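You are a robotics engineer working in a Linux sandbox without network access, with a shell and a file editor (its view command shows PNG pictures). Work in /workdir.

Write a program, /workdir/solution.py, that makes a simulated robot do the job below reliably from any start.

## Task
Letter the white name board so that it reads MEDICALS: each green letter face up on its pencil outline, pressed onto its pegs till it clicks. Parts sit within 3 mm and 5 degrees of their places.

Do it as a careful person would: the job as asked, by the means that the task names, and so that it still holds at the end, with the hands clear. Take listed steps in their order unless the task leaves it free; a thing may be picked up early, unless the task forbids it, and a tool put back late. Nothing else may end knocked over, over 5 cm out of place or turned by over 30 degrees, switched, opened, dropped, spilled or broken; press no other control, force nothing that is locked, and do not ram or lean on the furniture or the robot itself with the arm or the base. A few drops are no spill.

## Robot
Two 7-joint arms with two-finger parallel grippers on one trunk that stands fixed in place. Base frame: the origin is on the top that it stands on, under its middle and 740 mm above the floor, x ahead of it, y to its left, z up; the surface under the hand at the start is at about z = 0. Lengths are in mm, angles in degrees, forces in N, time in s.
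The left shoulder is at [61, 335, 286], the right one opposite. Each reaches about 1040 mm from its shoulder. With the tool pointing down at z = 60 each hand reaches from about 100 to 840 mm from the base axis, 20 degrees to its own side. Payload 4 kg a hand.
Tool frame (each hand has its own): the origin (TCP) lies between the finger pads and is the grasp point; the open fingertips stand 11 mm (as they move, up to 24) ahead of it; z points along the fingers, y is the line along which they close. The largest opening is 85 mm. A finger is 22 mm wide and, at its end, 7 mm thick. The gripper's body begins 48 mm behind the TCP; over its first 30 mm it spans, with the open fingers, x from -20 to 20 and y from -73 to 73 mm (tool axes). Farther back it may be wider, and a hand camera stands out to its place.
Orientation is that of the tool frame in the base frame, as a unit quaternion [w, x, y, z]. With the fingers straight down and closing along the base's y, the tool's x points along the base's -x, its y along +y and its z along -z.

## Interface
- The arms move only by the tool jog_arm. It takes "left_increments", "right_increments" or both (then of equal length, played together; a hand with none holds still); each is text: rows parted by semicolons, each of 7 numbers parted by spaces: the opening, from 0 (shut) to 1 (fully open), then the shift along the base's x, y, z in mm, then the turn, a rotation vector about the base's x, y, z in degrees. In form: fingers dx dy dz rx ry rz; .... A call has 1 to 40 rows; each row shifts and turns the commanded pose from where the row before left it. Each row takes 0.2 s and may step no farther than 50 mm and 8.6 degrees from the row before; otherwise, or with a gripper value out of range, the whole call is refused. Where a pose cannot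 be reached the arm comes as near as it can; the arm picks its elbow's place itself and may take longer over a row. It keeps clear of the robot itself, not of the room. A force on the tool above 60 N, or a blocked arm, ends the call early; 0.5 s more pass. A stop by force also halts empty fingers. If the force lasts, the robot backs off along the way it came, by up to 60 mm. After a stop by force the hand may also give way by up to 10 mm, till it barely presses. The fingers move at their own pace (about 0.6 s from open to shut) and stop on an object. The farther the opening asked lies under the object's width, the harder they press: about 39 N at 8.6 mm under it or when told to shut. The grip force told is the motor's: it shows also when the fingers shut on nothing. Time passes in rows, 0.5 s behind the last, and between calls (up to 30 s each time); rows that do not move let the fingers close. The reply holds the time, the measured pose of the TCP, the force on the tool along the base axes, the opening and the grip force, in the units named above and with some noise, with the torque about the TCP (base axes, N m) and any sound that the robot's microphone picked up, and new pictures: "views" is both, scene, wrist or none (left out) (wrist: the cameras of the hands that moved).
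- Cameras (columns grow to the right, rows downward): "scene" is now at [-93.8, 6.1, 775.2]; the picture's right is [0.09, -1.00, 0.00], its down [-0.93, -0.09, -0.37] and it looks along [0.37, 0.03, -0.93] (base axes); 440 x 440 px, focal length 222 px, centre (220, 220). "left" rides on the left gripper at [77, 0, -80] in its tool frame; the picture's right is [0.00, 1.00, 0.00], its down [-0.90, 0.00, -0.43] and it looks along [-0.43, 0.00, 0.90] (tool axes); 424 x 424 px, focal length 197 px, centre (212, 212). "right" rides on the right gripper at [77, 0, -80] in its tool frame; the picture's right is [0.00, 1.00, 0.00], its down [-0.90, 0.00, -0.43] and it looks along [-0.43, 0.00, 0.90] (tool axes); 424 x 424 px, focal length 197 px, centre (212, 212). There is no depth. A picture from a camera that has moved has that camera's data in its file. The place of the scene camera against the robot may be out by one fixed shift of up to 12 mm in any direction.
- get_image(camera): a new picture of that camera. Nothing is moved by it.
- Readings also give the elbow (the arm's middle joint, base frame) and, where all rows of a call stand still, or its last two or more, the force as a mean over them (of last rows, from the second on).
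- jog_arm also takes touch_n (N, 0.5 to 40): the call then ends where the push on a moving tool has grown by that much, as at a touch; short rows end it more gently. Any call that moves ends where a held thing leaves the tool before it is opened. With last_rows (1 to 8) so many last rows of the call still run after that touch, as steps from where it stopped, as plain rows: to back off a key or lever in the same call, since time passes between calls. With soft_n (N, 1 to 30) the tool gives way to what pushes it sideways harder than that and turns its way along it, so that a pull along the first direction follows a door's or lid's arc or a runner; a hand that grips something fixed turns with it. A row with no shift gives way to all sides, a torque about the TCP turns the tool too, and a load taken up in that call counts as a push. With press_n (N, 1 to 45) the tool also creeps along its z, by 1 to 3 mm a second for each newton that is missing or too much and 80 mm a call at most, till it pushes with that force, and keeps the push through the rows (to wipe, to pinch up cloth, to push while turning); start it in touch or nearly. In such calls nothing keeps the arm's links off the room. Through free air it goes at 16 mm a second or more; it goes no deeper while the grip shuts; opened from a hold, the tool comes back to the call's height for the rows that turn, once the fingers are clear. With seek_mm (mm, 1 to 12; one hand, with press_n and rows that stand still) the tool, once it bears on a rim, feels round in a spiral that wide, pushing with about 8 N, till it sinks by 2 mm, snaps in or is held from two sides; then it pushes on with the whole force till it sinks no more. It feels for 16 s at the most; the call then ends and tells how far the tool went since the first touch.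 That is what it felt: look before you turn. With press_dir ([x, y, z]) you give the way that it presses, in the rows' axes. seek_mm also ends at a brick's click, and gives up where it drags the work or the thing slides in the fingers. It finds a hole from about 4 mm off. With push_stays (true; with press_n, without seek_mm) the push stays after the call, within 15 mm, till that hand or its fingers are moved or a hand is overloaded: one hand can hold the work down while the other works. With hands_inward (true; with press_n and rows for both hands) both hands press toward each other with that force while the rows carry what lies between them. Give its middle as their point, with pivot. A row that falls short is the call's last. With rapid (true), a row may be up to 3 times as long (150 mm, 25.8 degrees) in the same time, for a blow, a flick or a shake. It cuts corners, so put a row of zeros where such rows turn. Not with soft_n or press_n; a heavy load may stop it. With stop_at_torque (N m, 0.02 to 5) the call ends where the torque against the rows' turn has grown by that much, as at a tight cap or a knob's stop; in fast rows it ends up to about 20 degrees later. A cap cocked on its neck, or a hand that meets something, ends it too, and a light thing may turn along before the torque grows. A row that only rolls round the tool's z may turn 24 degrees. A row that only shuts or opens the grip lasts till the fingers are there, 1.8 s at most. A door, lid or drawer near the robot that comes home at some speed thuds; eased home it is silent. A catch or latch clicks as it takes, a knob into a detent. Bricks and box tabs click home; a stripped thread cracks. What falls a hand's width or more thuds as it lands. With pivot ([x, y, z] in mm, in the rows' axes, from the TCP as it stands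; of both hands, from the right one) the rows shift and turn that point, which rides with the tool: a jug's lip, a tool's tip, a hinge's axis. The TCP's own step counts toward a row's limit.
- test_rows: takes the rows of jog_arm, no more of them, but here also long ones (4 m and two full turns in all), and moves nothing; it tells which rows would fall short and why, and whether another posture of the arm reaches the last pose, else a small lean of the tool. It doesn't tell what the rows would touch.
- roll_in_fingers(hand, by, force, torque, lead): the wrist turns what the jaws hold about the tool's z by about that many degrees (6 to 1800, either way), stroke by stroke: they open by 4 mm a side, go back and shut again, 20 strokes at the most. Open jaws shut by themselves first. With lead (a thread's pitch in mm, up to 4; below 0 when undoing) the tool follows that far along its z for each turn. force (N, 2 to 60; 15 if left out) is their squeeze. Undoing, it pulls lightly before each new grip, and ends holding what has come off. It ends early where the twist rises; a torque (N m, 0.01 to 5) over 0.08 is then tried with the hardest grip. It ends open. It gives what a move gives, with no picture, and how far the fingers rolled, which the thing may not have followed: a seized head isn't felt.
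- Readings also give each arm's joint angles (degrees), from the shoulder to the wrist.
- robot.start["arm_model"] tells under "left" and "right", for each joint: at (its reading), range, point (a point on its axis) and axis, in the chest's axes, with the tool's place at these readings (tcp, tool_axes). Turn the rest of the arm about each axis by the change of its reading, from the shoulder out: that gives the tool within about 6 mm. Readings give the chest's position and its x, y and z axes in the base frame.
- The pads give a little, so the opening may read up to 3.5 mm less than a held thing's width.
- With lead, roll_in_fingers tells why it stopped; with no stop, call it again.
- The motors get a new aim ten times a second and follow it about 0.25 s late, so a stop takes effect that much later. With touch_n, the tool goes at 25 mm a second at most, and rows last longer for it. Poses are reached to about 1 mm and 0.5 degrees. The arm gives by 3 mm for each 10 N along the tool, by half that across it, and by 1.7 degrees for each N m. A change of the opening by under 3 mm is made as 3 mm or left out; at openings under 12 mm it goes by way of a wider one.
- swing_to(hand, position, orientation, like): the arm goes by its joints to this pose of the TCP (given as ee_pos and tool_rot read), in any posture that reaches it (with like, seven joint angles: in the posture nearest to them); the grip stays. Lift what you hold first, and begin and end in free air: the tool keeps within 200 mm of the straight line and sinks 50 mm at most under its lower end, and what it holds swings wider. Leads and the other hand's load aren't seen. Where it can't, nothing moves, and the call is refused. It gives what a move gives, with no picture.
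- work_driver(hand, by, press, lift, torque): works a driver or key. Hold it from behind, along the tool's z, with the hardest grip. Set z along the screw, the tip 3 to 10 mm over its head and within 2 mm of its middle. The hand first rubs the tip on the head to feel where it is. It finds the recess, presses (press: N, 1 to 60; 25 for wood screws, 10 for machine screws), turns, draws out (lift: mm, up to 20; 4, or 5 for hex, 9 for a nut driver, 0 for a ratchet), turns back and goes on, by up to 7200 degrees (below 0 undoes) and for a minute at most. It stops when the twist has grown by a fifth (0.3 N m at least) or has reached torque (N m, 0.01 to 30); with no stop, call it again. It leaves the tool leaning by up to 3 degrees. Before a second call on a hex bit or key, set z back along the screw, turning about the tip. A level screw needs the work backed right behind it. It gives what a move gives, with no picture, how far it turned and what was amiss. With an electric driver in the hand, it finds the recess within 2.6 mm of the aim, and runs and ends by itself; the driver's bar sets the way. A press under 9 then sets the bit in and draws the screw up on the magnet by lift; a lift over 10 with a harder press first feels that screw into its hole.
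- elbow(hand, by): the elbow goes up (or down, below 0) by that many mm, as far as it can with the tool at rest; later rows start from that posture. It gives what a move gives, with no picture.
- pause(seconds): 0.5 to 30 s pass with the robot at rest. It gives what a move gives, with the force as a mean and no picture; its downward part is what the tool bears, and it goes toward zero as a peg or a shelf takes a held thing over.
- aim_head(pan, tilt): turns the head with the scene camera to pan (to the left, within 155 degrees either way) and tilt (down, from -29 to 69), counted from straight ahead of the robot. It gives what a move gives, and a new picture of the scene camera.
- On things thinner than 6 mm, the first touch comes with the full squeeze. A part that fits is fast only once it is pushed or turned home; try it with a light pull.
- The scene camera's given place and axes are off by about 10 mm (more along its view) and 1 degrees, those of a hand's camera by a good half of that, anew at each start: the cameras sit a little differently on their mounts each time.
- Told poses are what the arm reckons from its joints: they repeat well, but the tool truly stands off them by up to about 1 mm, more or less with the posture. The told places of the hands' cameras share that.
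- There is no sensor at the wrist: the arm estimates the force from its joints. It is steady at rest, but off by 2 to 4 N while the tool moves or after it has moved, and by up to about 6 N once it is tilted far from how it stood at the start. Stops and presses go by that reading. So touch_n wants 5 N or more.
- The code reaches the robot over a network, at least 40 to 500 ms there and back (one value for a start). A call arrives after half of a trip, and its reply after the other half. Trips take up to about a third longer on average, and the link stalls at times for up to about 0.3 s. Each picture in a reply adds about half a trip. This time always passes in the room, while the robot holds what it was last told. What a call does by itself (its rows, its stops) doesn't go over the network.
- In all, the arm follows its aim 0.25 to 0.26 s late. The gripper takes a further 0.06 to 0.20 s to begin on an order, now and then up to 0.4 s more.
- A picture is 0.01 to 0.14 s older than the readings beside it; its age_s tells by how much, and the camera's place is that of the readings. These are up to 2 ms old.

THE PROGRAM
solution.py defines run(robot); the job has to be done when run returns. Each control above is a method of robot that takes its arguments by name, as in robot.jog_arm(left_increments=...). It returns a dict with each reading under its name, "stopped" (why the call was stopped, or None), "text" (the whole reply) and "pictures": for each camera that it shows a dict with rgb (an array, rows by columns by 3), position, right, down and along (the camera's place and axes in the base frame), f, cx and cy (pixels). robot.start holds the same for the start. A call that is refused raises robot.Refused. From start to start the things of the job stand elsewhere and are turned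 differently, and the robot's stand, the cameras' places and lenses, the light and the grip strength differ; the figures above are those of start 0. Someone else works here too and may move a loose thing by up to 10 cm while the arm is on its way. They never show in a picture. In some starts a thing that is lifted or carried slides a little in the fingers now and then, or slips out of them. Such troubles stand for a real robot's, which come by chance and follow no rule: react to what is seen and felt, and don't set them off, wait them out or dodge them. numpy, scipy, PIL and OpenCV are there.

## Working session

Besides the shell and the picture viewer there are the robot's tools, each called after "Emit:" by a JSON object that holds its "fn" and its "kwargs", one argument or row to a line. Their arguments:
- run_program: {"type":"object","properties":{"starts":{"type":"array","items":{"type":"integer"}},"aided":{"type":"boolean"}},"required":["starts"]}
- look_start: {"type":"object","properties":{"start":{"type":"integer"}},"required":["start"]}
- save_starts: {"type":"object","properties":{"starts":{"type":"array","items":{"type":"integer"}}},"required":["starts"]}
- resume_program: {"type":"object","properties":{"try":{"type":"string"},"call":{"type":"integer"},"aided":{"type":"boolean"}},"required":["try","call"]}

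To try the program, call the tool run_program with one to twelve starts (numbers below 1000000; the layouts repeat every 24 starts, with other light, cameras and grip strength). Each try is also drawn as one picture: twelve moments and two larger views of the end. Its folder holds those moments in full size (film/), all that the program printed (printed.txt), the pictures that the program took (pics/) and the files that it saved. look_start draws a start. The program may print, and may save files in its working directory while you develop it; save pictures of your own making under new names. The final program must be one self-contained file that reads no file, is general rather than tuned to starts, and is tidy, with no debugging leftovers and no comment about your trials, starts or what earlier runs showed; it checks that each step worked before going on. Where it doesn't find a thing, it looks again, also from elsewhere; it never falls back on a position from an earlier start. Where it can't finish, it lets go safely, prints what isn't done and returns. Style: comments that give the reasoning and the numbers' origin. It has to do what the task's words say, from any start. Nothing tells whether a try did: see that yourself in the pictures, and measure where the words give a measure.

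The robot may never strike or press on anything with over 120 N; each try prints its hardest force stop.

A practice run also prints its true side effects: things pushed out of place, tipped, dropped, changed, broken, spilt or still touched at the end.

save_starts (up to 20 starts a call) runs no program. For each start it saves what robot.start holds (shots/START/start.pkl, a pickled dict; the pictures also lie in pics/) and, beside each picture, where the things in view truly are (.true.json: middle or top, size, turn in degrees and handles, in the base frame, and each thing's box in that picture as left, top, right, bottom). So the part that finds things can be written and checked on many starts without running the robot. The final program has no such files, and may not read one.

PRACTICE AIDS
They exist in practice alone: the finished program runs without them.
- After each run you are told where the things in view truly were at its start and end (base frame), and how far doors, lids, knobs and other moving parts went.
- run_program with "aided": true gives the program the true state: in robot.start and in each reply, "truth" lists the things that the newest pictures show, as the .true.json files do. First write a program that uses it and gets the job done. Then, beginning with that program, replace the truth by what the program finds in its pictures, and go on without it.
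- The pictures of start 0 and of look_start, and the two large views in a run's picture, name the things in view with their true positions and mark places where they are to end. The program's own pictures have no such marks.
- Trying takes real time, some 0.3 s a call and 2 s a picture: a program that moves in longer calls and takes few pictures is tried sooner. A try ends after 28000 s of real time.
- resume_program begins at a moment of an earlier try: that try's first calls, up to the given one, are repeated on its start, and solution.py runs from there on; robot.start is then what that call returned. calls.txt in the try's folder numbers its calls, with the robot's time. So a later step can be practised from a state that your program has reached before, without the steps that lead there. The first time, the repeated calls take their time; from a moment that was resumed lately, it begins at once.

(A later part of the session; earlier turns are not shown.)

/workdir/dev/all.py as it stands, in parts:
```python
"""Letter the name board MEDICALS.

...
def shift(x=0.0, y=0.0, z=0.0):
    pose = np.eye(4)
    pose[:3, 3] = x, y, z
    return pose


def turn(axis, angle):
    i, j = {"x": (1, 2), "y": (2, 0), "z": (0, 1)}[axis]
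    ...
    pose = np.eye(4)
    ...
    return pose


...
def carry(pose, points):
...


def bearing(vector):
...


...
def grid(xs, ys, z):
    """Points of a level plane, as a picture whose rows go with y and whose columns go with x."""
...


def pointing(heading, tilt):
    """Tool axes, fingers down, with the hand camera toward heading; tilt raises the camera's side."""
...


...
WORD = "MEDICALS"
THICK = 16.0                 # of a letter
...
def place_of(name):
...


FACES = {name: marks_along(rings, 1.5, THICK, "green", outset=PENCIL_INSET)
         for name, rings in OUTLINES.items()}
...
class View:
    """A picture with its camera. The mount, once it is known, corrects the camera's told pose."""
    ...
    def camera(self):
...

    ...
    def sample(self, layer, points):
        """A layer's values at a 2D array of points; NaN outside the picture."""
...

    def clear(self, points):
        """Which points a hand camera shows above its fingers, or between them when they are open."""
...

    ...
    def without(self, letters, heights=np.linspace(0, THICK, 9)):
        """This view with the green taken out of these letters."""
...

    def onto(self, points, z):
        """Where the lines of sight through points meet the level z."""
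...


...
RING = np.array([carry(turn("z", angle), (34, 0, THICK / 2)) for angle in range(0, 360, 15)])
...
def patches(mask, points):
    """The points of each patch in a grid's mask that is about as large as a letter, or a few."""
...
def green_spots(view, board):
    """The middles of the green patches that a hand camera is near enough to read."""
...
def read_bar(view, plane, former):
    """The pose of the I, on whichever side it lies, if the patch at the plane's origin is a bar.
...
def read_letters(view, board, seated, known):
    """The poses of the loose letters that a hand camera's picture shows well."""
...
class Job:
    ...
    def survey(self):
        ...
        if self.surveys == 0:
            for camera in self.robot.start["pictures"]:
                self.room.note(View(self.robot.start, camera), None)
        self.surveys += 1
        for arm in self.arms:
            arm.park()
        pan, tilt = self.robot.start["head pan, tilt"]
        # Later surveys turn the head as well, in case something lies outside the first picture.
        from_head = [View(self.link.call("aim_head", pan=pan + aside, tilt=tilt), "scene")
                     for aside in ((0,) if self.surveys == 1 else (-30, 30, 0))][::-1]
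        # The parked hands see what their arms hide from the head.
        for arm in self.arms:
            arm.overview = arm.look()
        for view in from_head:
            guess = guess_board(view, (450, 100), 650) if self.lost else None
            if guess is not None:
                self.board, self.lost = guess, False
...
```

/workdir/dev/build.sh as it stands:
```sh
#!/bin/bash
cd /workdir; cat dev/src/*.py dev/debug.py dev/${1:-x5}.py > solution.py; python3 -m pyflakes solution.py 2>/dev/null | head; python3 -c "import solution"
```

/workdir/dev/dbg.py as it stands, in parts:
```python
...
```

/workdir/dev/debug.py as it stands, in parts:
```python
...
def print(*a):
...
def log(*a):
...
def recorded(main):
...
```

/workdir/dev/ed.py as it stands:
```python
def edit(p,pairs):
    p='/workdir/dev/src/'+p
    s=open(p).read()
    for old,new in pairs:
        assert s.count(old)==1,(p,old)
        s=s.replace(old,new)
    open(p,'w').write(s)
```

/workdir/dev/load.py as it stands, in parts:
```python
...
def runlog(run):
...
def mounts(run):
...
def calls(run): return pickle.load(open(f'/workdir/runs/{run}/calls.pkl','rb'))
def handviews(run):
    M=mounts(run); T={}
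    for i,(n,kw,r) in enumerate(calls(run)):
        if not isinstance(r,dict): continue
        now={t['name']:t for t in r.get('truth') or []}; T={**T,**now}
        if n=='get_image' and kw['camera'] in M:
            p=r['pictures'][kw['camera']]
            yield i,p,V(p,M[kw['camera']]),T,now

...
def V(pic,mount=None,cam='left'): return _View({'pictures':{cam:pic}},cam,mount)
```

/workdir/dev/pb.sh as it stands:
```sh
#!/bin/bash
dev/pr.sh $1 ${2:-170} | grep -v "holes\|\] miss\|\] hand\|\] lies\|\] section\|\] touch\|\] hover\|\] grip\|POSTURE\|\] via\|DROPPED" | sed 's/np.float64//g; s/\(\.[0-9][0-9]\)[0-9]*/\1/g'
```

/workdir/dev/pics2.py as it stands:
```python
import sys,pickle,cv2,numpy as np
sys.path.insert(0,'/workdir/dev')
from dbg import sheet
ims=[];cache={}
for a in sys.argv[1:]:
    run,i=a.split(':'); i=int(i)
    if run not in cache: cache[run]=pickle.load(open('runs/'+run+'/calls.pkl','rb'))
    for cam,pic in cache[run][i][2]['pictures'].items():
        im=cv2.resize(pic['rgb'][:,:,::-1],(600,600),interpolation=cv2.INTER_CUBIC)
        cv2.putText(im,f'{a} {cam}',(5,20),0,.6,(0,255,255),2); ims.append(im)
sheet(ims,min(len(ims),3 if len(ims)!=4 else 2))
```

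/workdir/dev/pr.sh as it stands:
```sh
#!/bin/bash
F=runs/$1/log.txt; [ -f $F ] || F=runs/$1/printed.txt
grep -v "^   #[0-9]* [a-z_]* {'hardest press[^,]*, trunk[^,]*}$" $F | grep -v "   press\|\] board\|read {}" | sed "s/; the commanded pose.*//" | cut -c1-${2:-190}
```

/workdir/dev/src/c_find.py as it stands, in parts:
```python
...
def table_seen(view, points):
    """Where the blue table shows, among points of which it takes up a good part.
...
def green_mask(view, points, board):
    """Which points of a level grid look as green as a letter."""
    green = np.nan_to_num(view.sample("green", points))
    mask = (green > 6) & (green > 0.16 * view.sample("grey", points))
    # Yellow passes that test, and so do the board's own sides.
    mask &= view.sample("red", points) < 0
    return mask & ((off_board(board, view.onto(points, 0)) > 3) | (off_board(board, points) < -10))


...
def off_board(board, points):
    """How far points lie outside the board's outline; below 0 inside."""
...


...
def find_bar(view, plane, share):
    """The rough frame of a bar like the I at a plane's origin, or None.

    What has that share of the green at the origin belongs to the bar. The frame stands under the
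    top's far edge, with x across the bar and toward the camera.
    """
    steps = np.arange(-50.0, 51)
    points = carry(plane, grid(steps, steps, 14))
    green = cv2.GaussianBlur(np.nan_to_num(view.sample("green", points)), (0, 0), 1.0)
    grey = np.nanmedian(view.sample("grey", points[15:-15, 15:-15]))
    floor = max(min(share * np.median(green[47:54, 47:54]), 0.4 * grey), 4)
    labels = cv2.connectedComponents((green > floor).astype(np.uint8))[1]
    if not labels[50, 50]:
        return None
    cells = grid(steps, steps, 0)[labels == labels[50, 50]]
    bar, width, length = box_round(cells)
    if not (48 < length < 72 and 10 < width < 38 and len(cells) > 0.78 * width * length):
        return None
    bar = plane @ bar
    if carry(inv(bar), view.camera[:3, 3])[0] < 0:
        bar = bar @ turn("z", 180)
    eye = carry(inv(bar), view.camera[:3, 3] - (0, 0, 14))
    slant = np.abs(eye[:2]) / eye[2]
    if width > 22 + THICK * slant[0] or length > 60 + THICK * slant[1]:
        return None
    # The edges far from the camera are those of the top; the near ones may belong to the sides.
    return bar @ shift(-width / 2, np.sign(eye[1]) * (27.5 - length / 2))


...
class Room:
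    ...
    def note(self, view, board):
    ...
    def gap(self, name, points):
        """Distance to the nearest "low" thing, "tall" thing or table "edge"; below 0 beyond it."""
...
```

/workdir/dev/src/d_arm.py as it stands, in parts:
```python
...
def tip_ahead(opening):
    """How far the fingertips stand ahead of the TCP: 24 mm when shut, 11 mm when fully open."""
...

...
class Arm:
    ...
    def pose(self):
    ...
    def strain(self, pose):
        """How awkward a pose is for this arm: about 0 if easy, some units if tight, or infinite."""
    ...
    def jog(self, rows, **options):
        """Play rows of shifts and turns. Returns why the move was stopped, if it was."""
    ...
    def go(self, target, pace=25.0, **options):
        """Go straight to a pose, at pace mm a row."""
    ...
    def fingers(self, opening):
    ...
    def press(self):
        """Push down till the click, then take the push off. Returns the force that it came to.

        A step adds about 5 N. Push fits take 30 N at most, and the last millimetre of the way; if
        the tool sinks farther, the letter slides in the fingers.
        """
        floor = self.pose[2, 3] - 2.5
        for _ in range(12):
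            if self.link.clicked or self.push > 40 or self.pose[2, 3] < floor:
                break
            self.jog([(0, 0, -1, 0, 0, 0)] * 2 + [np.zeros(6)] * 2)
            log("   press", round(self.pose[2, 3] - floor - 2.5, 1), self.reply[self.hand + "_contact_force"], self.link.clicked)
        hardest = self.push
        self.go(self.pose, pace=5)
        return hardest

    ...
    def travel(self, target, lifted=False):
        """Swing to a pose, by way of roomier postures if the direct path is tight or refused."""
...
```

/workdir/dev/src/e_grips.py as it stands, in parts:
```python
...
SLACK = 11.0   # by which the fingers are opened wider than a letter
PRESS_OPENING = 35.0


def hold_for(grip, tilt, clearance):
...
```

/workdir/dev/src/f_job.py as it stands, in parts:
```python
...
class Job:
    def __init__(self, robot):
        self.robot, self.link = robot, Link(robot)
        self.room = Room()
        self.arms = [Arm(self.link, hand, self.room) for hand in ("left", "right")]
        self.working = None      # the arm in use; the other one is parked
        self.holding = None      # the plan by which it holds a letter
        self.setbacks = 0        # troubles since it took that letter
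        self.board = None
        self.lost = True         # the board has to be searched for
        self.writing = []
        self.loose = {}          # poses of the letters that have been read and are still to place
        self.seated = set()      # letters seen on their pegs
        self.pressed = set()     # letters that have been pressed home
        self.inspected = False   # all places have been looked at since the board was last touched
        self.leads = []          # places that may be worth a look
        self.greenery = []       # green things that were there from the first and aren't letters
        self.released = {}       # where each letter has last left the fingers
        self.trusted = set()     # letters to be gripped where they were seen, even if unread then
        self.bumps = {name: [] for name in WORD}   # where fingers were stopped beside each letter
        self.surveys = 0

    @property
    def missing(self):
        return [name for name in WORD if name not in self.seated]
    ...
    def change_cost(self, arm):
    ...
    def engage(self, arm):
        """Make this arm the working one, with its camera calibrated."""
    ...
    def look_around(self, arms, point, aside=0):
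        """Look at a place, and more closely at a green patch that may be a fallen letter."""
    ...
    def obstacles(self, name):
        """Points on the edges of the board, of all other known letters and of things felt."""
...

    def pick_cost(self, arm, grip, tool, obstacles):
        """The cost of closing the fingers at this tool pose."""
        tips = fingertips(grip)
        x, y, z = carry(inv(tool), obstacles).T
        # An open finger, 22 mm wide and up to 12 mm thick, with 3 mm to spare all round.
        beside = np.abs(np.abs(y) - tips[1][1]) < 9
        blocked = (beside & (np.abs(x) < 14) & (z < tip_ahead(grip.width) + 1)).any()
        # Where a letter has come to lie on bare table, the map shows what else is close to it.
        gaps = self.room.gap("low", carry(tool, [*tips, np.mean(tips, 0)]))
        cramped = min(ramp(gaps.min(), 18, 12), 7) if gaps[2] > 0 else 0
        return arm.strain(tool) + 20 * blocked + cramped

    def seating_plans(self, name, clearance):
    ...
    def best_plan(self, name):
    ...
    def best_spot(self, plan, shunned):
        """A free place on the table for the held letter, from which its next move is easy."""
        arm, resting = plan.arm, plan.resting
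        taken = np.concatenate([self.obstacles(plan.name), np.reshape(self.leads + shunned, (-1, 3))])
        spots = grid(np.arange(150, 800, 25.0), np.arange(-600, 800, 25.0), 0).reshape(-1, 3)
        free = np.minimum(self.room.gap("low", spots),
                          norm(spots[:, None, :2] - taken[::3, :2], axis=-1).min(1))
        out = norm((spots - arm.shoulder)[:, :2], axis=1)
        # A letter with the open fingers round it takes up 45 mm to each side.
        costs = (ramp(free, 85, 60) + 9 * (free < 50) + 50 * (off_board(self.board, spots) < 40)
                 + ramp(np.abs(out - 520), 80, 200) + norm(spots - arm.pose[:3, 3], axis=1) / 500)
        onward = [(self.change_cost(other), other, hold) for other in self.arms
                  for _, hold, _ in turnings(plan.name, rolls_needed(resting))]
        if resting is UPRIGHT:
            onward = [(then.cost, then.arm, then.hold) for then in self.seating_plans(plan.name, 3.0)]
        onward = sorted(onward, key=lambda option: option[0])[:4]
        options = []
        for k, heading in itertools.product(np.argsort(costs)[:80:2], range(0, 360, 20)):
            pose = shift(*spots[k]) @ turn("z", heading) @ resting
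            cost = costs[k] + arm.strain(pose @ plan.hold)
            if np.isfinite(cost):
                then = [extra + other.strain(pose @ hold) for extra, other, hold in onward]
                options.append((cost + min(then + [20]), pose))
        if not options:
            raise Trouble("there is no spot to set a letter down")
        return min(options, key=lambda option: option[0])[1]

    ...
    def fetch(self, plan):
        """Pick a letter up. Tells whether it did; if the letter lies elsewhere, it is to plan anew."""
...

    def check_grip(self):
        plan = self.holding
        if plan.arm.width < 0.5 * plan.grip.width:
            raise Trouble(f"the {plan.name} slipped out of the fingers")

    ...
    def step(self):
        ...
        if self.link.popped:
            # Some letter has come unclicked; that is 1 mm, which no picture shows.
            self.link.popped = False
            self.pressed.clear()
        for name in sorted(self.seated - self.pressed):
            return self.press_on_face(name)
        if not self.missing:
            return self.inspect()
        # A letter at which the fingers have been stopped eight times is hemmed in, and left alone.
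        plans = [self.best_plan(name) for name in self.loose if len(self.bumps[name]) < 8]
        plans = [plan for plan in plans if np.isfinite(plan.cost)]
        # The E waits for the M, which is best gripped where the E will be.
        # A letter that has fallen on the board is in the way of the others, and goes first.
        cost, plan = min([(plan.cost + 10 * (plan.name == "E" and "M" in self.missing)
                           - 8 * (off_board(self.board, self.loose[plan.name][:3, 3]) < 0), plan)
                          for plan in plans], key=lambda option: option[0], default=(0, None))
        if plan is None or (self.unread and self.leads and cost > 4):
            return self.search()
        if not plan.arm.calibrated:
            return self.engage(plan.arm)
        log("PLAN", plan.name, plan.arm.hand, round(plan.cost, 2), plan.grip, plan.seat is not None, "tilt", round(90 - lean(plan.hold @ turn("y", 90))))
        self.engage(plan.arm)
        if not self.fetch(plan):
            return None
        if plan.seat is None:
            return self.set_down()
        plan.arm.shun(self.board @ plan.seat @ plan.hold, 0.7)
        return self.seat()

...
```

```bash
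cd /workdir; cat dev/t44.py; python3 - <<'E'
exec(open('/workdir/dev/ed.py').read())
edit('c_find.py',[("""    cells = grid(steps, steps, 0)[labels == labels[50, 50]]
""","""    patch = (labels == labels[50, 50]).astype(np.uint8)
    # A green bar that has no table round it is a part of something else.
    around = cv2.dilate(patch, np.ones((19, 19))) > cv2.dilate(patch, np.ones((7, 7)))
    log("around", table_seen(view, points)[around].mean())
    if plane[2, 3] == 0 and table_seen(view, points)[around].mean() < 0.2:
        return None
    cells = grid(steps, steps, 0)[patch > 0]
""")])
edit('d_arm.py',[("""        floor = self.pose[2, 3] - 2.5
        for _ in range(12):
            if self.link.clicked or self.push > 40 or self.pose[2, 3] < floor:
""","""        floor, hardest = self.pose[2, 3] - 2.5, 0
        for _ in range(12):
            if self.link.clicked or hardest > 36 or self.pose[2, 3] < floor:
"""),
("""        hardest = self.push
        self.go(self.pose, pace=5)
""","""            hardest = max(hardest, self.push)
        self.go(self.pose, pace=5)
""")])
edit('f_job.py',[("""        self.surveys = 0

    @property
""","""        self.attempts = dict.fromkeys(WORD, 0)
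        self.surveys = 0

    @property
"""),
("""    def pick_cost(self, arm, grip, tool, obstacles):
""","""    def free_round(self, spots, taken):
        \"\"\"The radius of bare table round each spot, by the map and by points known to be taken.\"\"\"
        return np.minimum(self.room.gap("low", spots),
                          norm(spots[:, None, :2] - taken[::3, :2], axis=-1).min(1))

    def pick_cost(self, arm, grip, tool, obstacles):
"""),
("""        free = np.minimum(self.room.gap("low", spots),
                          norm(spots[:, None, :2] - taken[::3, :2], axis=-1).min(1))
""","""        free = self.free_round(spots, taken)
"""),
("""        return arm.strain(tool) + 20 * blocked + cramped
""","""        return arm.strain(tool) + BLOCKED * blocked + cramped
"""),
("""    def check_grip(self):
""","""    def drag(self, name):
        \"\"\"Slide a letter under the shut fingertips to where a grip fits. Tells whether it tried.\"\"\"
        pose, obstacles, (points, normals, *_) = self.loose[name], self.obstacles(name), FACES[name]
        # The fingertips go on the middle of a stroke, where that is farthest from other things.
        strokes = carry(pose, points - 5.5 * normals - (0, 0, THICK / 2))
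        point = strokes[self.free_round(strokes, obstacles).argmax()]
        ways = np.array([carry(turn("z", angle), (70, 0, 0)) for angle in range(0, 360, 20)])
        way = ways[sum(self.free_round(point + part * ways, obstacles) for part in (0.5, 1)).argmax()]
        # Together they are 14 mm thick; 4 mm ahead of that middle they stay off the board.
        start = shift(*(point + way * 4 / 70)[:2], tip_ahead(0) + 6)
        cost, arm, tool = min(
            [(max(arm.strain(tool), arm.strain(shift(*way) @ tool)) + self.change_cost(arm), arm, tool)
             for arm in self.arms for side in (-90, 90)
             for tool in [start @ pointing(bearing(way) + side, 0)]], key=lambda option: option[0])
        if cost > 10 or off_board(self.board, tool[:3, 3]) < 10:
            return False
        log("DRAG", name, point, way)
        self.engage(arm)
        arm.travel(shift(z=72) @ tool)
        arm.fingers(0)
        self.loose.pop(name, None)
        self.bumps[name].clear()
        self.leads.append(point + way)
        if not arm.go(shift(z=16) @ tool, pace=5, touch_n=8):
            arm.go(tool, pace=1, touch_n=5)
        arm.jog([(*way / 14, 0, 0, 0)] * 14, press_n=6)
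        self.released[name] = point + way
        self.look_around([arm], point + way)
        return True

    def check_grip(self):
"""),
("""        # A letter at which the fingers have been stopped eight times is hemmed in, and left alone.
        plans = [self.best_plan(name) for name in self.loose if len(self.bumps[name]) < 8]
""","""        # A letter takes one to three attempts, and a few more for each slip; 25 mean it's hopeless.
        plans = [self.best_plan(name) for name in self.loose if self.attempts[name] < 25]
"""),
("""        self.engage(plan.arm)
        if not self.fetch(plan):
""","""        self.attempts[plan.name] += 1
        if plan.cost > BLOCKED and self.drag(plan.name):
            return None
        self.engage(plan.arm)
        if not self.fetch(plan):
""")])
edit('e_grips.py',[("""PRESS_OPENING = 35.0
""","""PRESS_OPENING = 35.0
BLOCKED = 20.0   # the cost of a grip for which a finger has no room
""")])
E
python3 dev/t44.py 2>&1 | tail -30
```

```text
exec(open('dev/load.py').read())
import collections
st=collections.Counter(); E=[]
for run,i,p,m,board,t in pickle.load(open('dev/bars2.pkl','rb')):
    v=V(p,m); c=np.array(t['centre']); sp=[s for s in green_spots(v,board) if norm(s-c)<35]
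    if not sp: st['nospot']+=1; print(run,i,'nospot',c,round(norm(c-v.camera[:3,3]))); continue
    pose=read_bar(v,shift(*sp[0][:2],0),None)
    if pose is None: st['none']+=1; print(run,i,'none',c,t['tilt'],round(norm(c-v.camera[:3,3]))); continue
    e=norm(middle_of(pose)-c)
    if e>5 or abs(lean(pose)-t['tilt'])>20: st['wrong']+=1; print(run,i,'WRONG',c,t['tilt'],middle_of(pose),round(lean(pose)),round(norm(c-v.camera[:3,3])))
    else: st['ok']+=1; E.append(e)
print(st,np.percentile(E,[50,90,99]))
021_start57 335 nospot [648.  97.   8.] 248
022_start31 177 nospot [ 322. -334.    7.] 258
022_start31 209 nospot [ 467. -147.    8.] 243
022_start31 297 none [ 619. -296.    7.] 90 171
022_start31 381 none [ 619. -296.    7.] 90 181
022_start31 433 none [ 619. -296.    7.] 90 278
022_start31 519 none [ 619. -296.    7.] 90 259
022_start31 585 none [ 619. -296.    7.] 90 193
022_start37 47 nospot [ 400. -164.    7.] 164
022_start37 119 nospot [504.   7.   7.] 248
022_start37 176 WRONG [504.   7.   7.] 90 [499.35   8.61   8.  ] 0 291
022_start37 179 nospot [504.   7.   7.] 184
022_start37 182 nospot [504.   7.   7.] 243
022_start37 222 nospot [504.   7.   7.] 238
022_start37 265 nospot [504.   7.   7.] 252
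022_start37 278 nospot [504.   7.   7.] 175
022_start37 281 nospot [504.   7.   7.] 234
022_start51 302 none [ 574. -185.    7.] 90 293
022_start51 352 nospot [ 574. -185.    7.] 230
022_start51 356 none [ 574. -185.    7.] 90 272
022_start51 366 none [ 574. -185.    7.] 90 244
022_start51 368 nospot [ 574. -185.    7.] 238
022_start51 372 none [ 574. -185.    7.] 90 255
022_start51 396 none [ 574. -185.    7.] 90 208
022_start51 416 none [ 574. -185.    7.] 90 246
022_start51 432 none [ 574. -185.    7.] 90 272
022_start51 610 nospot [ 574. -185.    7.] 256
022_start74 225 nospot [ 454. -238.    7.] 186
022_start74 246 nospot [ 500. -200.    7.] 188
Counter({'ok': 276, 'nospot': 25, 'none': 15, 'wrong': 2}) [1.31 2.37 4.08]
```

```bash
cd /workdir; cat > dev/t46.py <<'E'
exec(open('dev/load.py').read())
A=[]
def log(*a):
    if a[0]=='around': A.append(a[1])
R=[]
for run,i,p,m,board,t in pickle.load(open('dev/bars2.pkl','rb')):
    v=V(p,m); c=np.array(t['centre']); 
    steps=np.arange(-330,331,4.); pts=grid(c[0]+steps,c[1]+steps,THICK)
    g,y=v.sample('green',pts),v.sample('grey',pts); tint=g/y; med=np.nanmedian(tint[y>40])
    P=shift(*c[:2],0)@turn('z',t['yaw'])
    own=carry(shift(*c[:2],0),grid(np.arange(-3,4.),np.arange(-3,4.),13))
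    R.append((med,np.nanmedian(v.sample('green',own)/v.sample('grey',own)),np.nanpercentile(tint[(y>40)&(tint<med+0.12)],97)-med))
    sp=[s for s in green_spots(v,board) if norm(s-c)<35]
    if sp:
        n=len(A); pose=read_bar(v,shift(*sp[0][:2],0),None)
        if pose is None: del A[n:]
        else: A[n:]=A[-1:]
R=np.array(R)
print('around',np.percentile(A,[0,1,5,25,50]))
print('med',np.percentile(R[:,0],[0,5,50,95,100])); print('own-med',np.percentile(R[:,1]-R[:,0],[0,1,2,5,10,20,50]).round(3).tolist()); print('noise',np.percentile(R[:,2],[50,90,100]).round(3).tolist())
A=[]
run='027_start37'; C=calls(run); M=mounts(run)
for i in (390,460,509,514):
    cam=C[i][1]['camera']; v=V(C[i][2]['pictures'][cam],M[cam]); print(i,read_letters(v,shift(165,24,18)@turn('z',98),{},{}).keys(),A); A=[]
E
python3 dev/t46.py 2>&1 | grep -v Warn
```

```text
  g,y=v.sample('green',pts),v.sample('grey',pts); tint=g/y; med=np.nanmedian(tint[y>40])
around [0.58 0.71 0.82 0.93 0.99]
med [-0.03 -0.02  0.01  0.05  0.05]
own-med [0.015, 0.082, 0.097, 0.115, 0.162, 0.208, 0.356]
noise [0.029, 0.041, 0.059]
390 dict_keys([]) [np.float64(0.0), np.float64(0.0007782101167315176), np.float64(0.0), np.float64(0.0031128404669260703)]
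460 dict_keys([]) [np.float64(0.0), np.float64(0.0), np.float64(0.0), np.float64(0.0)]
509 dict_keys([]) [np.float64(0.0), np.float64(0.003169572107765452), np.float64(0.0), np.float64(0.007171314741035857)]
514 dict_keys([]) [np.float64(0.0), np.float64(0.003943217665615142), np.float64(0.0), np.float64(0.006304176516942475)]
```

```bash
cd /workdir; cp -r dev/src dev/src_028; (time python3 dev/t39.py 022 0 2>&1 | tail -12) > /tmp/a0.txt 2>&1 & 
cd /workdir; (python3 dev/t39.py 022 1 2>&1 | tail -12) > /tmp/a1.txt 2>&1; wait; cat /tmp/a0.txt /tmp/a1.txt
```

```text
022_start73 911 I [593.45  24.88   6.25] [600.0, 29.0, 21.0] ['I']
027_start37 118 I [250.81 -14.45   6.25] [254.0, -9.0, 20.0] ['I']
027_start37 239 I [249.56  -2.56   6.25] [258.0, -8.0, 18.0] ['I']
027_start37 242 I [246.44 -18.91   6.25] [258.0, -8.0, 18.0] ['I']
027_start37 249 I [256.51 -12.41   6.25] [258.0, -8.0, 18.0] ['I']
027_start37 252 I [246.54 -21.04   6.25] [258.0, -8.0, 18.0] ['I']
027_start37 258 I [255.76 -12.57   6.25] [258.0, -8.0, 18.0] ['I']
027_start37 264 I [255.46 -12.92   6.25] [258.0, -8.0, 18.0] ['I']
027_start37 267 I [245.31   1.     6.25] [258.0, -8.0, 18.0] ['I']
027_start37 273 I [256.6  -14.03   6.25] [258.0, -8.0, 18.0] ['I']
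027_start37 279 I [255.3  -12.7    6.25] [258.0, -8.0, 18.0] ['I']
Counter({'ok': 389, 'wrong': 143}) [1.15 1.86 2.58]

real	9m13.536s
user	10m42.158s
sys	0m8.673s
Counter({'ok': 244}) [1.   2.07 3.65]
```

```bash
cd /workdir; cat > dev/t47.py <<'E'
exec(open('dev/load.py').read())
import collections
old=green_mask
def make(d):
    def gm(view, points, board):
        green, grey = np.nan_to_num(view.sample("green", points)), view.sample("grey", points)
        tint = green / (grey + 1)
        mask = (green > 6) & (tint > np.median([*tint[grey > 40][::17], 0]) + d)
        mask &= view.sample("red", points) < 0
        return mask & ((off_board(board, view.onto(points, 0)) > 3) | (off_board(board, points) < -10))
    return gm
V_={'old':old,'0.08':make(0.08),'0.10':make(0.10)}
st={k:collections.Counter() for k in V_}
runs=[r for r in sorted(os.listdir('runs')) if r[:3] in ('013','018','022')][int(sys.argv[1])::2]
for run in runs:
    for n,(i,p,v,T,now) in enumerate(handviews(run)):
        if 'name board' not in T or n%3 or i>300: continue
        b=T['name board']; board=shift(*b['centre'][:2],18)@turn('z',b['yaw'])
        L={k[7:].upper():t for k,t in T.items() if k.startswith('letter')}
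        seated={n:board@place_of(n) for n,t in L.items() if norm(np.subtract(t['centre'],carry(board@place_of(n),(0,0,8))))<4}
        if any(t['centre'][2]>28 and 'letter '+n.lower() in now for n,t in L.items()): continue
        w=v.without(seated); eye=v.camera[:3,3]
        for k,f in V_.items():
            green_mask=f
            sp=green_spots(w,board)
            for n_,t in L.items():
                c=np.array(t['centre'])
                if n_ in seated or c[2]>10 or norm(c-eye)>min(400,1.8*eye[2]) or not v.clear(c+RING-(0,0,8)).all(): continue
                st[k][('hit' if any(norm((s-c)[:2])<18 for s in sp) else 'miss')+('I' if n_=='I' else '')]+=1
            for s in sp:
                if all(norm(np.subtract(t['centre'],s)[:2])>50 for n_,t in T.items() if n_.startswith(('letter','insul'))): st[k]['extra']+=1
for k in st: print(k,dict(st[k]))
E
(python3 dev/t47.py 0 > /tmp/a0.txt 2>&1 &  python3 dev/t47.py 1 > /tmp/a1.txt 2>&1; wait); cat /tmp/a0.txt /tmp/a1.txt
```

```text
old {'hit': 80, 'hitI': 44, 'missI': 2, 'miss': 1}
0.08 {'hit': 81, 'hitI': 46}
0.10 {'hit': 81, 'hitI': 46}
old {'hit': 84, 'hitI': 42, 'extra': 2, 'missI': 6, 'miss': 4}
0.08 {'hit': 83, 'hitI': 48, 'extra': 5, 'miss': 5}
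0.10 {'hit': 85, 'hitI': 45, 'extra': 2, 'miss': 3, 'missI': 3}
```

```bash
cd /workdir; cat > dev/t48.py <<'E'
exec(open('dev/load.py').read())
import collections
old=green_mask
def make(d):
    def gm(view, points, board):
        green, grey = np.nan_to_num(view.sample("green", points)), view.sample("grey", points)
        tint = green / (grey + 1)
        mask = (green > 6) & (tint > np.median([*tint[grey > 40][::17], 0]) + d)
        mask &= view.sample("red", points) < 0
        return mask & ((off_board(board, view.onto(points, 0)) > 3) | (off_board(board, points) < -10))
    return gm
V_={'old':old,'0.09':make(0.09)}
# footprints
for run in sorted(os.listdir('runs')):
    if run[:3] not in ('021','022','023','025','027'): continue
    txt=runlog(run); C=None
    for m in list(re.finditer(r'\[(\d+) t\d+\] footprint \[([^\]]*)\]',txt))[:4]:
        C=C or calls(run); M=mounts(run); i=int(m.group(1)); spot=np.array(m.group(2).split(),float)
        b=np.array(re.findall(r'calibrated \w+ \[[^\]]*\] \[([^\]]*)\]',txt)[-1].split(),float); board=shift(*b[:3])@turn('z',b[5])
        idx=[k for k in range(i+1) if C[k][0]=='get_image'][-3:]
        steps=np.arange(-70.,71); points=grid(spot[0]+steps,spot[1]+steps,spot[2])
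        for k,f in V_.items():
            foot=True
            for j in idx:
                cam=C[j][1]['camera']; foot&=f(V(C[j][2]['pictures'][cam],M[cam]),points,board)
            print(run,i,k,[(b_[0][:2,3].round().tolist(),round(bearing(b_[0][:,0])),round(b_[1]),round(b_[2])) for b_ in map(box_round,patches(foot,points))])
# leads of first surveys
st={k:collections.Counter() for k in V_}
points = grid(np.arange(0, 1200, 4.0), np.arange(-900, 1100, 4.0), 10)
for run in sorted(os.listdir('runs')):
    if run[:3] not in ('013','018','022','027'): continue
    C=calls(run); T={}
    for c in C[:8]:
        if isinstance(c[2],dict): T.update({t['name']:t for t in c[2].get('truth') or []})
    b=T['name board']; board=shift(*b['centre'][:2],18)@turn('z',b['yaw'])
    views=[View(c[2],cam) for c in C[1:8] if c[0] in('aim_head','get_image') for cam in c[2]['pictures']][:3]
    for k,f in V_.items():
        leads=[]
        for view in views:
            for patch in patches(f(view, points, board), points):
                point = patch.mean(0)
                if off_board(board, point) > 0 and all(norm(point - lead) > 40 for lead in leads): leads.append(point)
        for n,t in T.items():
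            if n.startswith('letter'): st[k]['hit' if any(norm((l-t['centre'])[:2])<40 for l in leads) else 'miss']+=1
        st[k]['leads']+=len(leads)
print(st)
E
python3 dev/t48.py
```

```text
022_start37 236 old [([585.0, -139.0], 180, 10, 34)]
022_start37 236 0.09 [([584.0, -139.0], 2, 12, 38)]
022_start37 250 old [([585.0, -139.0], 180, 11, 35)]
022_start37 250 0.09 [([585.0, -139.0], 180, 11, 37)]
022_start37 293 old [([585.0, -139.0], 180, 11, 35)]
022_start37 293 0.09 [([585.0, -139.0], 180, 11, 36)]
022_start37 307 old [([585.0, -140.0], 180, 11, 34)]
022_start37 307 0.09 [([584.0, -140.0], 180, 12, 36)]
022_start51 302 old [([578.0, -190.0], 25, 14, 44), ([639.0, -187.0], 173, 16, 47)]
022_start51 302 0.09 [([576.0, -186.0], 26, 14, 55), ([639.0, -187.0], 173, 17, 49), ([557.0, -130.0], 66, 14, 38)]
022_start51 432 old [([582.0, -196.0], 180, 14, 24), ([638.0, -179.0], 157, 12, 40)]
022_start51 432 0.09 [([574.0, -184.0], 25, 15, 52), ([638.0, -179.0], 157, 12, 42)]
022_start51 528 old [([581.0, -196.0], 180, 13, 24), ([638.0, -178.0], 154, 12, 40)]
022_start51 528 0.09 [([574.0, -185.0], 24, 15, 51), ([638.0, -178.0], 155, 13, 41)]
022_start51 976 old [([580.0, -196.0], 23, 14, 25), ([639.0, -178.0], 154, 12, 41)]
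022_start51 976 0.09 [([574.0, -185.0], 27, 15, 51), ([638.0, -178.0], 155, 13, 42)]
022_start73 468 old [([638.0, -87.0], 180, 11, 31)]
022_start73 468 0.09 [([638.0, -87.0], 180, 12, 33)]
022_start73 483 old [([639.0, -89.0], 180, 11, 31)]
022_start73 483 0.09 [([638.0, -90.0], 180, 12, 32)]
022_start73 514 old [([638.0, -89.0], 180, 10, 28)]
022_start73 514 0.09 [([638.0, -89.0], 180, 11, 32)]
022_start73 525 old [([638.0, -88.0], 180, 10, 28)]
022_start73 525 0.09 [([638.0, -90.0], 180, 11, 33)]
022_start74 305 old []
022_start74 305 0.09 [([636.0, -90.0], 180, 11, 31)]
022_start74 360 old [([429.0, -56.0], 88, 16, 50)]
022_start74 360 0.09 [([429.0, -58.0], 90, 20, 50)]
022_start74 445 old [([637.0, -88.0], 180, 11, 30), ([574.0, -33.0], 159, 14, 32)]
022_start74 445 0.09 [([636.0, -88.0], 180, 12, 32), ([576.0, -33.0], 180, 17, 28)]
023_start103 69 old [([369.0, -79.0], 171, 36, 42), ([312.0, -34.0], 133, 18, 40), ([356.0, 10.0], 162, 33, 44)]
023_start103 69 0.09 [([369.0, -78.0], 171, 37, 43), ([312.0, -34.0], 135, 18, 40), ([355.0, 4.0], 153, 38, 57)]
023_start103 314 old [([308.0, -38.0], 135, 17, 44)]
023_start103 314 0.09 [([307.0, -38.0], 135, 17, 45)]
023_start103 328 old [([308.0, -38.0], 135, 16, 43)]
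023_start103 328 0.09 [([307.0, -38.0], 135, 17, 45)]
023_start103 342 old [([308.0, -37.0], 132, 17, 44)]
023_start103 342 0.09 [([307.0, -37.0], 135, 18, 45)]
025_start103 52 old [([307.0, -38.0], 135, 16, 43)]
025_start103 52 0.09 [([307.0, -39.0], 135, 16, 43)]
027_start118 45 old [([299.0, -111.0], 76, 12, 46)]
027_start118 45 0.09 [([300.0, -111.0], 76, 13, 49)]
{'old': Counter({'leads': 431, 'hit': 293, 'miss': 11}), '0.09': Counter({'leads': 428, 'hit': 293, 'miss': 11})}
```

```bash
cd /workdir; python3 - <<'E'
exec(open('/workdir/dev/ed.py').read())
edit('c_find.py',[("""    green = np.nan_to_num(view.sample("green", points))
    mask = (green > 6) & (green > 0.16 * view.sample("grey", points))
""","""    green, grey = np.nan_to_num(view.sample("green", points)), view.sample("grey", points)
    # The median is the table with the camera's cast. Its grain adds up to 0.06, a letter 0.1 in glare.
    tint = green / (grey + 1)
    mask = (green > 6) & (tint > np.median([*tint[grey > 40][::17], 0]) + 0.09)
"""),
("""    log("around", table_seen(view, points)[around].mean())
""","")])
import pickle
c=pickle.load(open('/workdir/runs/027_start37/calls.pkl','rb'))
pickle.dump(c[0][2],open('/workdir/dev/first.pkl','wb'))
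print([(k,c[k][2]['t']) for k in (236,348) if 't' in c[k][2]], c[235][2]['t'], c[347][2].get('t'), c[346][2].get('t'))
E
cat > dev/x7.py <<'E'
_survey = Job.survey
def survey(self):
    if self.surveys == 0:
        first = pickle.load(open('/workdir/dev/first.pkl', 'rb'))
        for camera in first['pictures']: self.room.note(View(first, camera), None)
        self.seated = set('MEDCALS'); self.pressed = set('MEDCALS')
    _survey(self)
    if self.surveys == 1:
        p = np.array([260.0, -6, 10])
        self.released['I'] = p
        self.greenery = [g for g in self.greenery if norm(g - p) > 50]
Job.survey = survey
run = recorded(run)
E
dev/build.sh x7; grep -n " 54[3-6]\.\| 80[7-9]\." runs/027_start37/calls.txt
```

```text
[] 545.1 808.8 807.0
246:246 543.4 s jog_arm
247:247 545.1 s jog_arm
248:248 545.4 s get_image
358:358 807.0 s swing_to
359:359 808.8 s jog_arm
360:360 809.0 s get_image
```

Emit:
{"fn": "resume_program", "kwargs": {
  "try": "027_start37",
  "call": 248,
  "aided": true
}}

```text
start 37: the program ran to its end; ended at 712 s after 70 calls; force stops 0; side effects: none; picture: runs/028_start37/film.png
truly, at the start (base frame, mm): name board middle [166.0, 24.0, 13.0], turned 98.0 degrees; letter m middle [283.0, 404.0, 8.0], turned 158.0 degrees; letter e middle [269.0, -289.0, 8.0], turned 128.0 degrees; letter d middle [472.0, 183.0, 8.0], turned 50.0 degrees; letter i middle [400.0, -164.0, 7.0], turned -87.0 degrees; letter c middle [421.0, -245.0, 8.0], turned 90.0 degrees; letter a middle [350.0, 125.0, 8.0], turned -162.0 degrees; letter l middle [390.0, 229.0, 8.0], turned 163.0 degrees; letter s middle [171.0, 316.0, 8.0], turned 22.0 degrees; insulating tape middle [610.0, -140.0, 10.0], turned 90.0 degrees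; cross screwdriver middle [298.0, -355.0, 15.0], turned -180.0 degrees; name slat middle [418.0, -490.0, 6.0], turned -90.0 degrees; spring clamp middle [620.0, 231.0, 12.0], turned -110.0 degrees; steel parts dish middle [590.0, 30.0, 21.0], turned 90.0 degrees; hours slat middle [356.0, -500.0, 6.0], turned -90.0 degrees; leaflet middle [582.0, -580.0, 133.0], turned -90.0 degrees
truly, at the end (base frame, mm): name board middle [165.0, 23.0, 13.0], turned 98.0 degrees; letter m middle [210.0, -141.0, 26.0], turned 98.0 degrees; letter e middle [202.0, -83.0, 26.0], turned 98.0 degrees; letter d middle [194.0, -31.0, 26.0], turned 99.0 degrees; letter i middle [188.0, 10.0, 26.0], turned -82.0 degrees; letter c middle [182.0, 50.0, 26.0], turned 98.0 degrees; letter a middle [174.0, 102.0, 26.0], turned 98.0 degrees; letter l middle [166.0, 154.0, 26.0], turned 98.0 degrees; letter s middle [159.0, 199.0, 26.0], turned -82.0 degrees
The board reads MEDICALS. | troubles 1 ["amera doesn't find the board"]
```

Emit:
{"fn": "resume_program", "kwargs": {
  "try": "027_start37",
  "call": 360,
  "aided": true
}}

```text
start 37: the program ran to its end; ended at 1011 s after 89 calls; force stops 0; side effects: none; picture: runs/029_start37/film.png
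truly, at the start (base frame, mm): name board middle [166.0, 24.0, 13.0], turned 98.0 degrees; letter m middle [283.0, 404.0, 8.0], turned 158.0 degrees; letter e middle [269.0, -289.0, 8.0], turned 128.0 degrees; letter d middle [472.0, 183.0, 8.0], turned 50.0 degrees; letter i middle [400.0, -164.0, 7.0], turned -87.0 degrees; letter c middle [421.0, -245.0, 8.0], turned 90.0 degrees; letter a middle [350.0, 125.0, 8.0], turned -162.0 degrees; letter l middle [390.0, 229.0, 8.0], turned 163.0 degrees; letter s middle [171.0, 316.0, 8.0], turned 22.0 degrees; insulating tape middle [610.0, -140.0, 10.0], turned 90.0 degrees; cross screwdriver middle [298.0, -355.0, 15.0], turned -180.0 degrees; name slat middle [418.0, -490.0, 6.0], turned -90.0 degrees; spring clamp middle [620.0, 231.0, 12.0], turned -110.0 degrees; steel parts dish middle [590.0, 30.0, 21.0], turned 90.0 degrees; hours slat middle [356.0, -500.0, 6.0], turned -90.0 degrees; leaflet middle [582.0, -580.0, 133.0], turned -90.0 degrees
truly, at the end (base frame, mm): name board middle [165.0, 23.0, 13.0], turned 98.0 degrees; letter m middle [210.0, -141.0, 26.0], turned 98.0 degrees; letter e middle [201.0, -84.0, 26.0], turned 98.0 degrees; letter d middle [193.0, -31.0, 26.0], turned 99.0 degrees; letter i middle [187.0, 10.0, 26.0], turned -82.0 degrees; letter c middle [181.0, 50.0, 26.0], turned 98.0 degrees; letter a middle [174.0, 102.0, 26.0], turned 98.0 degrees; letter l middle [166.0, 154.0, 26.0], turned 98.0 degrees; letter s middle [159.0, 199.0, 26.0], turned -82.0 degrees
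The board reads MEDICALS. | troubles 1 ["amera doesn't find the board"]
```

```bash
cd /workdir; for r in 028_start37 029_start37; do echo == $r; dev/pb.sh $r 200 | grep -v "press \|\] board"; done; python3 dev/pics2.py 028_start37:7 028_start37:9 028_start37:11
```

```text
== 028_start37
[5 t552] leads [[618.0, -122.0], [270.0, 9.0], [204.0, -552.0]]
[8 t559] BOARD None
Trouble: the hand camera doesn't find the board
[14 t570] leads [[618.0, -123.0], [269.0, 8.0], [204.0, -553.0], [188.0, -113.0], [165.0, 35.0], [142.0, 183.0]]
[16 t575] BOARD [  4.49 -14.37  -2.3    0.22   0.15  -1.01]
[18 t580] BOARD [ 0.82  6.87 -3.19  0.01  0.22  0.01]
[20 t587] BOARD [ -5.93 -10.59  -3.7    0.24   0.1    0.02]
[20 t587] calibrated left [ 5.63  7.74 -0.77  0.37 -0.19 -0.2 ] [163.62  23.99  18.     0.     0.    98.14] 0.18
[20 t587] read {'I': ([260.2, -5.7, 0.0], 0)}
[20 t587] read {'I': ([255.3, 1.0, 0.0], 0)}
[22 t596] read {'I': ([254.5, 1.9, 0.0], 0)}
[22 t596] PLAN I left 21.8 Grip(x=0, y=0, heading=0, width=54, pressing=0) True tilt 0
[22 t596] DRAG I [273.16  -9.52   8.  ] [70.  0.  0.]
[33 t626] read {'I': ([263.5, -2.6, 0.0], 0)}
[33 t626] PLAN I left 20.03 Grip(x=0, y=0, heading=0, width=54, pressing=0) True tilt 0
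[33 t626] DRAG I [281.45 -15.04   8.  ] [70.  0.  0.]
[44 t655] read {'I': ([264.8, 1.8, 0.0], 0)}
[44 t655] PLAN I left 0.02 Grip(x=0, y=0, heading=180, width=54, pressing=0) True tilt 0
[47 t666] read {'I': ([263.3, 0.6, 0.0], 0)}
   #57 jog_arm {'stopped': 'stopped in row 2 (left hand): it sank and bears again, or is held from two sides
[57 t691] seek I [ 1.29  0.26  0.79  0.05 -0.16  0.18] 0.5 t: 690.9
   #60 jog_arm {'heard': 'snap'}
The board reads MEDICALS.
== 029_start37
[5 t815] leads [[618.0, -123.0], [264.0, 12.0], [204.0, -553.0]]
[7 t820] BOARD None
Trouble: the hand camera doesn't find the board
[13 t831] leads [[619.0, -123.0], [265.0, 10.0], [204.0, -553.0], [188.0, -113.0], [165.0, 35.0], [142.0, 183.0]]
[15 t836] BOARD [  4.61 -14.51  -2.5    0.27   0.18  -1.03]
[17 t841] BOARD [ 0.31  6.57 -3.36  0.03  0.18  0.03]
[19 t848] BOARD [-5.74 -9.83 -3.85  0.22  0.11 -0.  ]
[19 t848] calibrated left [ 4.38  6.58 -1.25  0.26  0.06 -0.4 ] [163.68  23.55  18.     0.     0.    98.39] 0.13
[19 t848] read {'I': ([265.7, -1.2, 6.2], 90)}
[19 t848] read {'I': ([267.1, -2.4, 6.2], 90)}
[19 t848] read {'I': ([266.8, -1.6, 6.2], 90)}
[21 t856] read {'I': ([267.2, -1.9, 6.2], 90)}
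[21 t856] PLAN I left 24.8 Grip(x=0, y=0, heading=0, width=54, pressing=inf) False tilt 60
[21 t856] DRAG I [274.77 -26.79   5.48] [70.  0.  0.]
[32 t887] read {'I': ([277.5, -1.3, 6.2], 90)}
[32 t887] PLAN I left 6.0 Grip(x=0, y=0, heading=90, width=16.0, pressing=inf) False tilt 0
[35 t895] read {'I': ([277.6, -2.1, 6.2], 90)}
[38 t903] spot [351.39   7.88   6.25] -100.0
[42 t914] down [-0.3   0.4  -0.08  0.   -0.   -0.1 ]
[44 t917] PLAN I left 0.0 Grip(x=0, y=0, heading=0, width=54, pressing=inf) False tilt 60
[47 t924] read {'I': ([349.5, -8.3, 6.2], 90)}
[47 t924] PLAN I left 0.71 Grip(x=0, y=0, heading=0, width=54, pressing=inf) False tilt 60
[51 t932] read {'I': ([348.3, -7.9, 6.2], 90)}
[54 t940] spot [425. -50.   0.] -19.99
[60 t956] down [ 0.14 -0.16 -0.5  -0.15 -0.29  0.14]
[62 t959] PLAN I left 0.06 Grip(x=0, y=0, heading=0, width=54, pressing=0) True tilt 0
[66 t968] read {'I': ([424.8, -50.3, 0.0], 0)}
   #79 jog_arm {'heard': 'snap'}
The board reads MEDICALS.
```

```bash
cd /workdir; python3 - <<'E'
import pickle,numpy as np
for run,ks in (('028_start37',list(range(23,29))+list(range(34,40))),('029_start37',range(22,28))):
  c=pickle.load(open(f'/workdir/runs/{run}/calls.pkl','rb'))
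  for k in ks:
    n,kw,r=c[k]
    T={t['name']:t for t in r.get('truth') or []}
    print(k,n,str(kw.get('left_increments',''))[:30],{a:b for a,b in kw.items() if a.endswith('_n')},r.get('t'),r.get('left_ee_pos'),r.get('left_contact_force'),r.get('left_grip_width'),str(r.get('stopped'))[:70],r.get('heard'),[(T[x]['centre'],T[x]['yaw'],T[x].get('tilt')) for x in ('letter i',) if x in T])
E
```

```text
23 swing_to  {} 601.5 [277.6, -9.7, 101.5] [0.3, 0.5, -2.7] 85.1 None None [([258.0, -8.0, 18.0], 63.0, 26)]
24 jog_arm 0.000 0.000 0.000 0.000 0.000  {} 603.7 [277.6, -9.9, 101.6] [0.3, 0.6, -2.8] 0.0 None None [([258.0, -8.0, 18.0], 63.0, 26)]
25 jog_arm 0.000 0.000 0.000 -4.667 0.000 {'touch_n': 8} 607.1 [277.4, -9.3, 45.8] [1.8, 1.6, 0.4] 0.0 None None [([258.0, -8.0, 18.0], 63.0, 26)]
26 jog_arm 0.000 0.000 0.000 -0.941 0.000 {'touch_n': 5} 609.2 [277.5, -9.8, 43.9] [4.0, -1.0, 1.2] 0.0 stopped in row 7 (left hand): the force on the tool changed by as much None [([258.0, -7.0, 18.0], 61.0, 27)]
27 jog_arm 0.000 5.000 0.000 0.000 0.000  {'press_n': 6} 612.8 [346.5, -10.3, 23.5] [-3.6, -0.5, 5.6] 0.0 None None [([258.0, -7.0, 18.0], 61.0, 27)]
28 jog_arm 0.000 0.000 0.000 14.300 0.000 {} 614.8 [346.8, -9.3, 92.8] [1.9, -1.4, 0.7] 0.0 None None [([258.0, -7.0, 18.0], 61.0, 27)]
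34 swing_to  {} 630.0 [285.0, -15.3, 101.5] [1.5, -0.8, 1.6] 85.1 None None [([258.0, -7.0, 18.0], 61.0, 27)]
35 jog_arm 0.000 0.000 0.000 0.000 0.000  {} 632.1 [285.0, -15.3, 101.6] [1.5, -0.8, 1.7] 0.0 None None [([258.0, -7.0, 18.0], 61.0, 27)]
36 jog_arm 0.000 0.000 0.000 -4.667 0.000 {'touch_n': 8} 635.5 [285.1, -14.7, 45.2] [-1.0, -2.8, -0.6] 0.0 None None [([258.0, -7.0, 18.0], 61.0, 27)]
37 jog_arm 0.000 0.000 0.000 -0.941 0.000 {'touch_n': 5} 638.5 [285.8, -15.5, 39.4] [0.1, -2.4, 2.2] 0.0 stopped in row 11 (left hand): the force on the tool changed by as muc None [([258.0, -8.0, 19.0], 61.0, 26)]
38 jog_arm 0.000 5.000 0.000 0.000 0.000  {'press_n': 6} 642.1 [354.2, -15.5, 23.4] [-1.3, -0.5, 5.3] 0.0 None None [([266.0, 1.0, 8.0], 16.0, 0)]
39 jog_arm 0.000 0.000 0.000 14.320 0.000 {} 644.1 [355.7, -14.9, 93.5] [1.4, -0.9, 0.7] 0.0 None None [([266.0, 1.0, 8.0], 16.0, 0)]
22 swing_to  {} 861.8 [279.4, -26.8, 102.4] [0.3, -1.4, 0.1] 85.1 None None [([261.0, -6.0, 7.0], 16.0, 90)]
23 jog_arm 0.000 0.000 0.000 0.000 0.000  {} 864.2 [279.4, -26.9, 102.4] [0.4, -1.4, 0.1] 0.0 None None [([261.0, -6.0, 7.0], 16.0, 90)]
24 jog_arm 0.000 0.000 0.000 -4.667 0.000 {'touch_n': 8} 867.6 [278.4, -26.4, 45.3] [-0.2, -1.2, -0.3] 0.0 None None [([261.0, -6.0, 7.0], 16.0, 90)]
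25 jog_arm 0.000 0.000 0.000 -0.941 0.000 {'touch_n': 5} 871.1 [278.9, -27.1, 36.4] [-1.7, 0.2, -0.5] 0.0 stopped in row 14 (left hand): the force on the tool changed by as muc None [([261.0, -6.0, 6.0], -162.0, 90)]
26 jog_arm 0.000 5.000 0.000 0.000 0.000  {'press_n': 6} 874.6 [347.8, -26.8, 23.5] [-2.7, 0.2, 5.8] 0.0 None None [([272.0, -6.0, 7.0], -153.0, 90)]
27 jog_arm 0.000 0.000 0.000 14.300 0.000 {} 876.6 [348.9, -26.6, 92.6] [0.5, 2.3, 0.7] 0.0 None None [([272.0, -6.0, 7.0], -153.0, 90)]
```

```bash
cd /workdir; python3 - <<'E'
exec(open('/workdir/dev/ed.py').read())
edit('f_job.py',[("""        arm.jog([(*way / 14, 0, 0, 0)] * 14, press_n=6)
""","""        # The push takes a second or so to build up.
        arm.jog([np.zeros(6)] * 8 + [(*way / 20, 0, 0, 0)] * 20, press_n=6)
""")])
E
dev/build.sh x7
```

```text
(no output)
```

Emit:
{"fn": "resume_program", "kwargs": {
  "try": "027_start37",
  "call": 248,
  "aided": true
}}

```text
start 37: the program ran to its end; ended at 756 s after 83 calls; force stops 0; side effects: none; picture: runs/030_start37/film.png
truly, at the start (base frame, mm): name board middle [166.0, 24.0, 13.0], turned 98.0 degrees; letter m middle [283.0, 404.0, 8.0], turned 158.0 degrees; letter e middle [269.0, -289.0, 8.0], turned 128.0 degrees; letter d middle [472.0, 183.0, 8.0], turned 50.0 degrees; letter i middle [400.0, -164.0, 7.0], turned -87.0 degrees; letter c middle [421.0, -245.0, 8.0], turned 90.0 degrees; letter a middle [350.0, 125.0, 8.0], turned -162.0 degrees; letter l middle [390.0, 229.0, 8.0], turned 163.0 degrees; letter s middle [171.0, 316.0, 8.0], turned 22.0 degrees; insulating tape middle [610.0, -140.0, 10.0], turned 90.0 degrees; cross screwdriver middle [298.0, -355.0, 15.0], turned -180.0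 degrees; name slat middle [418.0, -490.0, 6.0], turned -90.0 degrees; spring clamp middle [620.0, 231.0, 12.0], turned -110.0 degrees; steel parts dish middle [590.0, 30.0, 21.0], turned 90.0 degrees; hours slat middle [356.0, -500.0, 6.0], turned -90.0 degrees; leaflet middle [582.0, -580.0, 133.0], turned -90.0 degrees
truly, at the end (base frame, mm): name board middle [167.0, 23.0, 13.0], turned 99.0 degrees; letter m middle [213.0, -142.0, 26.0], turned 98.0 degrees; letter e middle [204.0, -84.0, 26.0], turned 98.0 degrees; letter d middle [196.0, -32.0, 26.0], turned 99.0 degrees; letter i middle [190.0, 9.0, 26.0], turned -81.0 degrees; letter c middle [183.0, 49.0, 26.0], turned 99.0 degrees; letter a middle [175.0, 102.0, 26.0], turned 99.0 degrees; letter l middle [167.0, 153.0, 26.0], turned 99.0 degrees; letter s middle [161.0, 198.0, 26.0], turned -82.0 degrees
The board reads MEDICALS. | troubles 1 ["amera doesn't find the board"]
```

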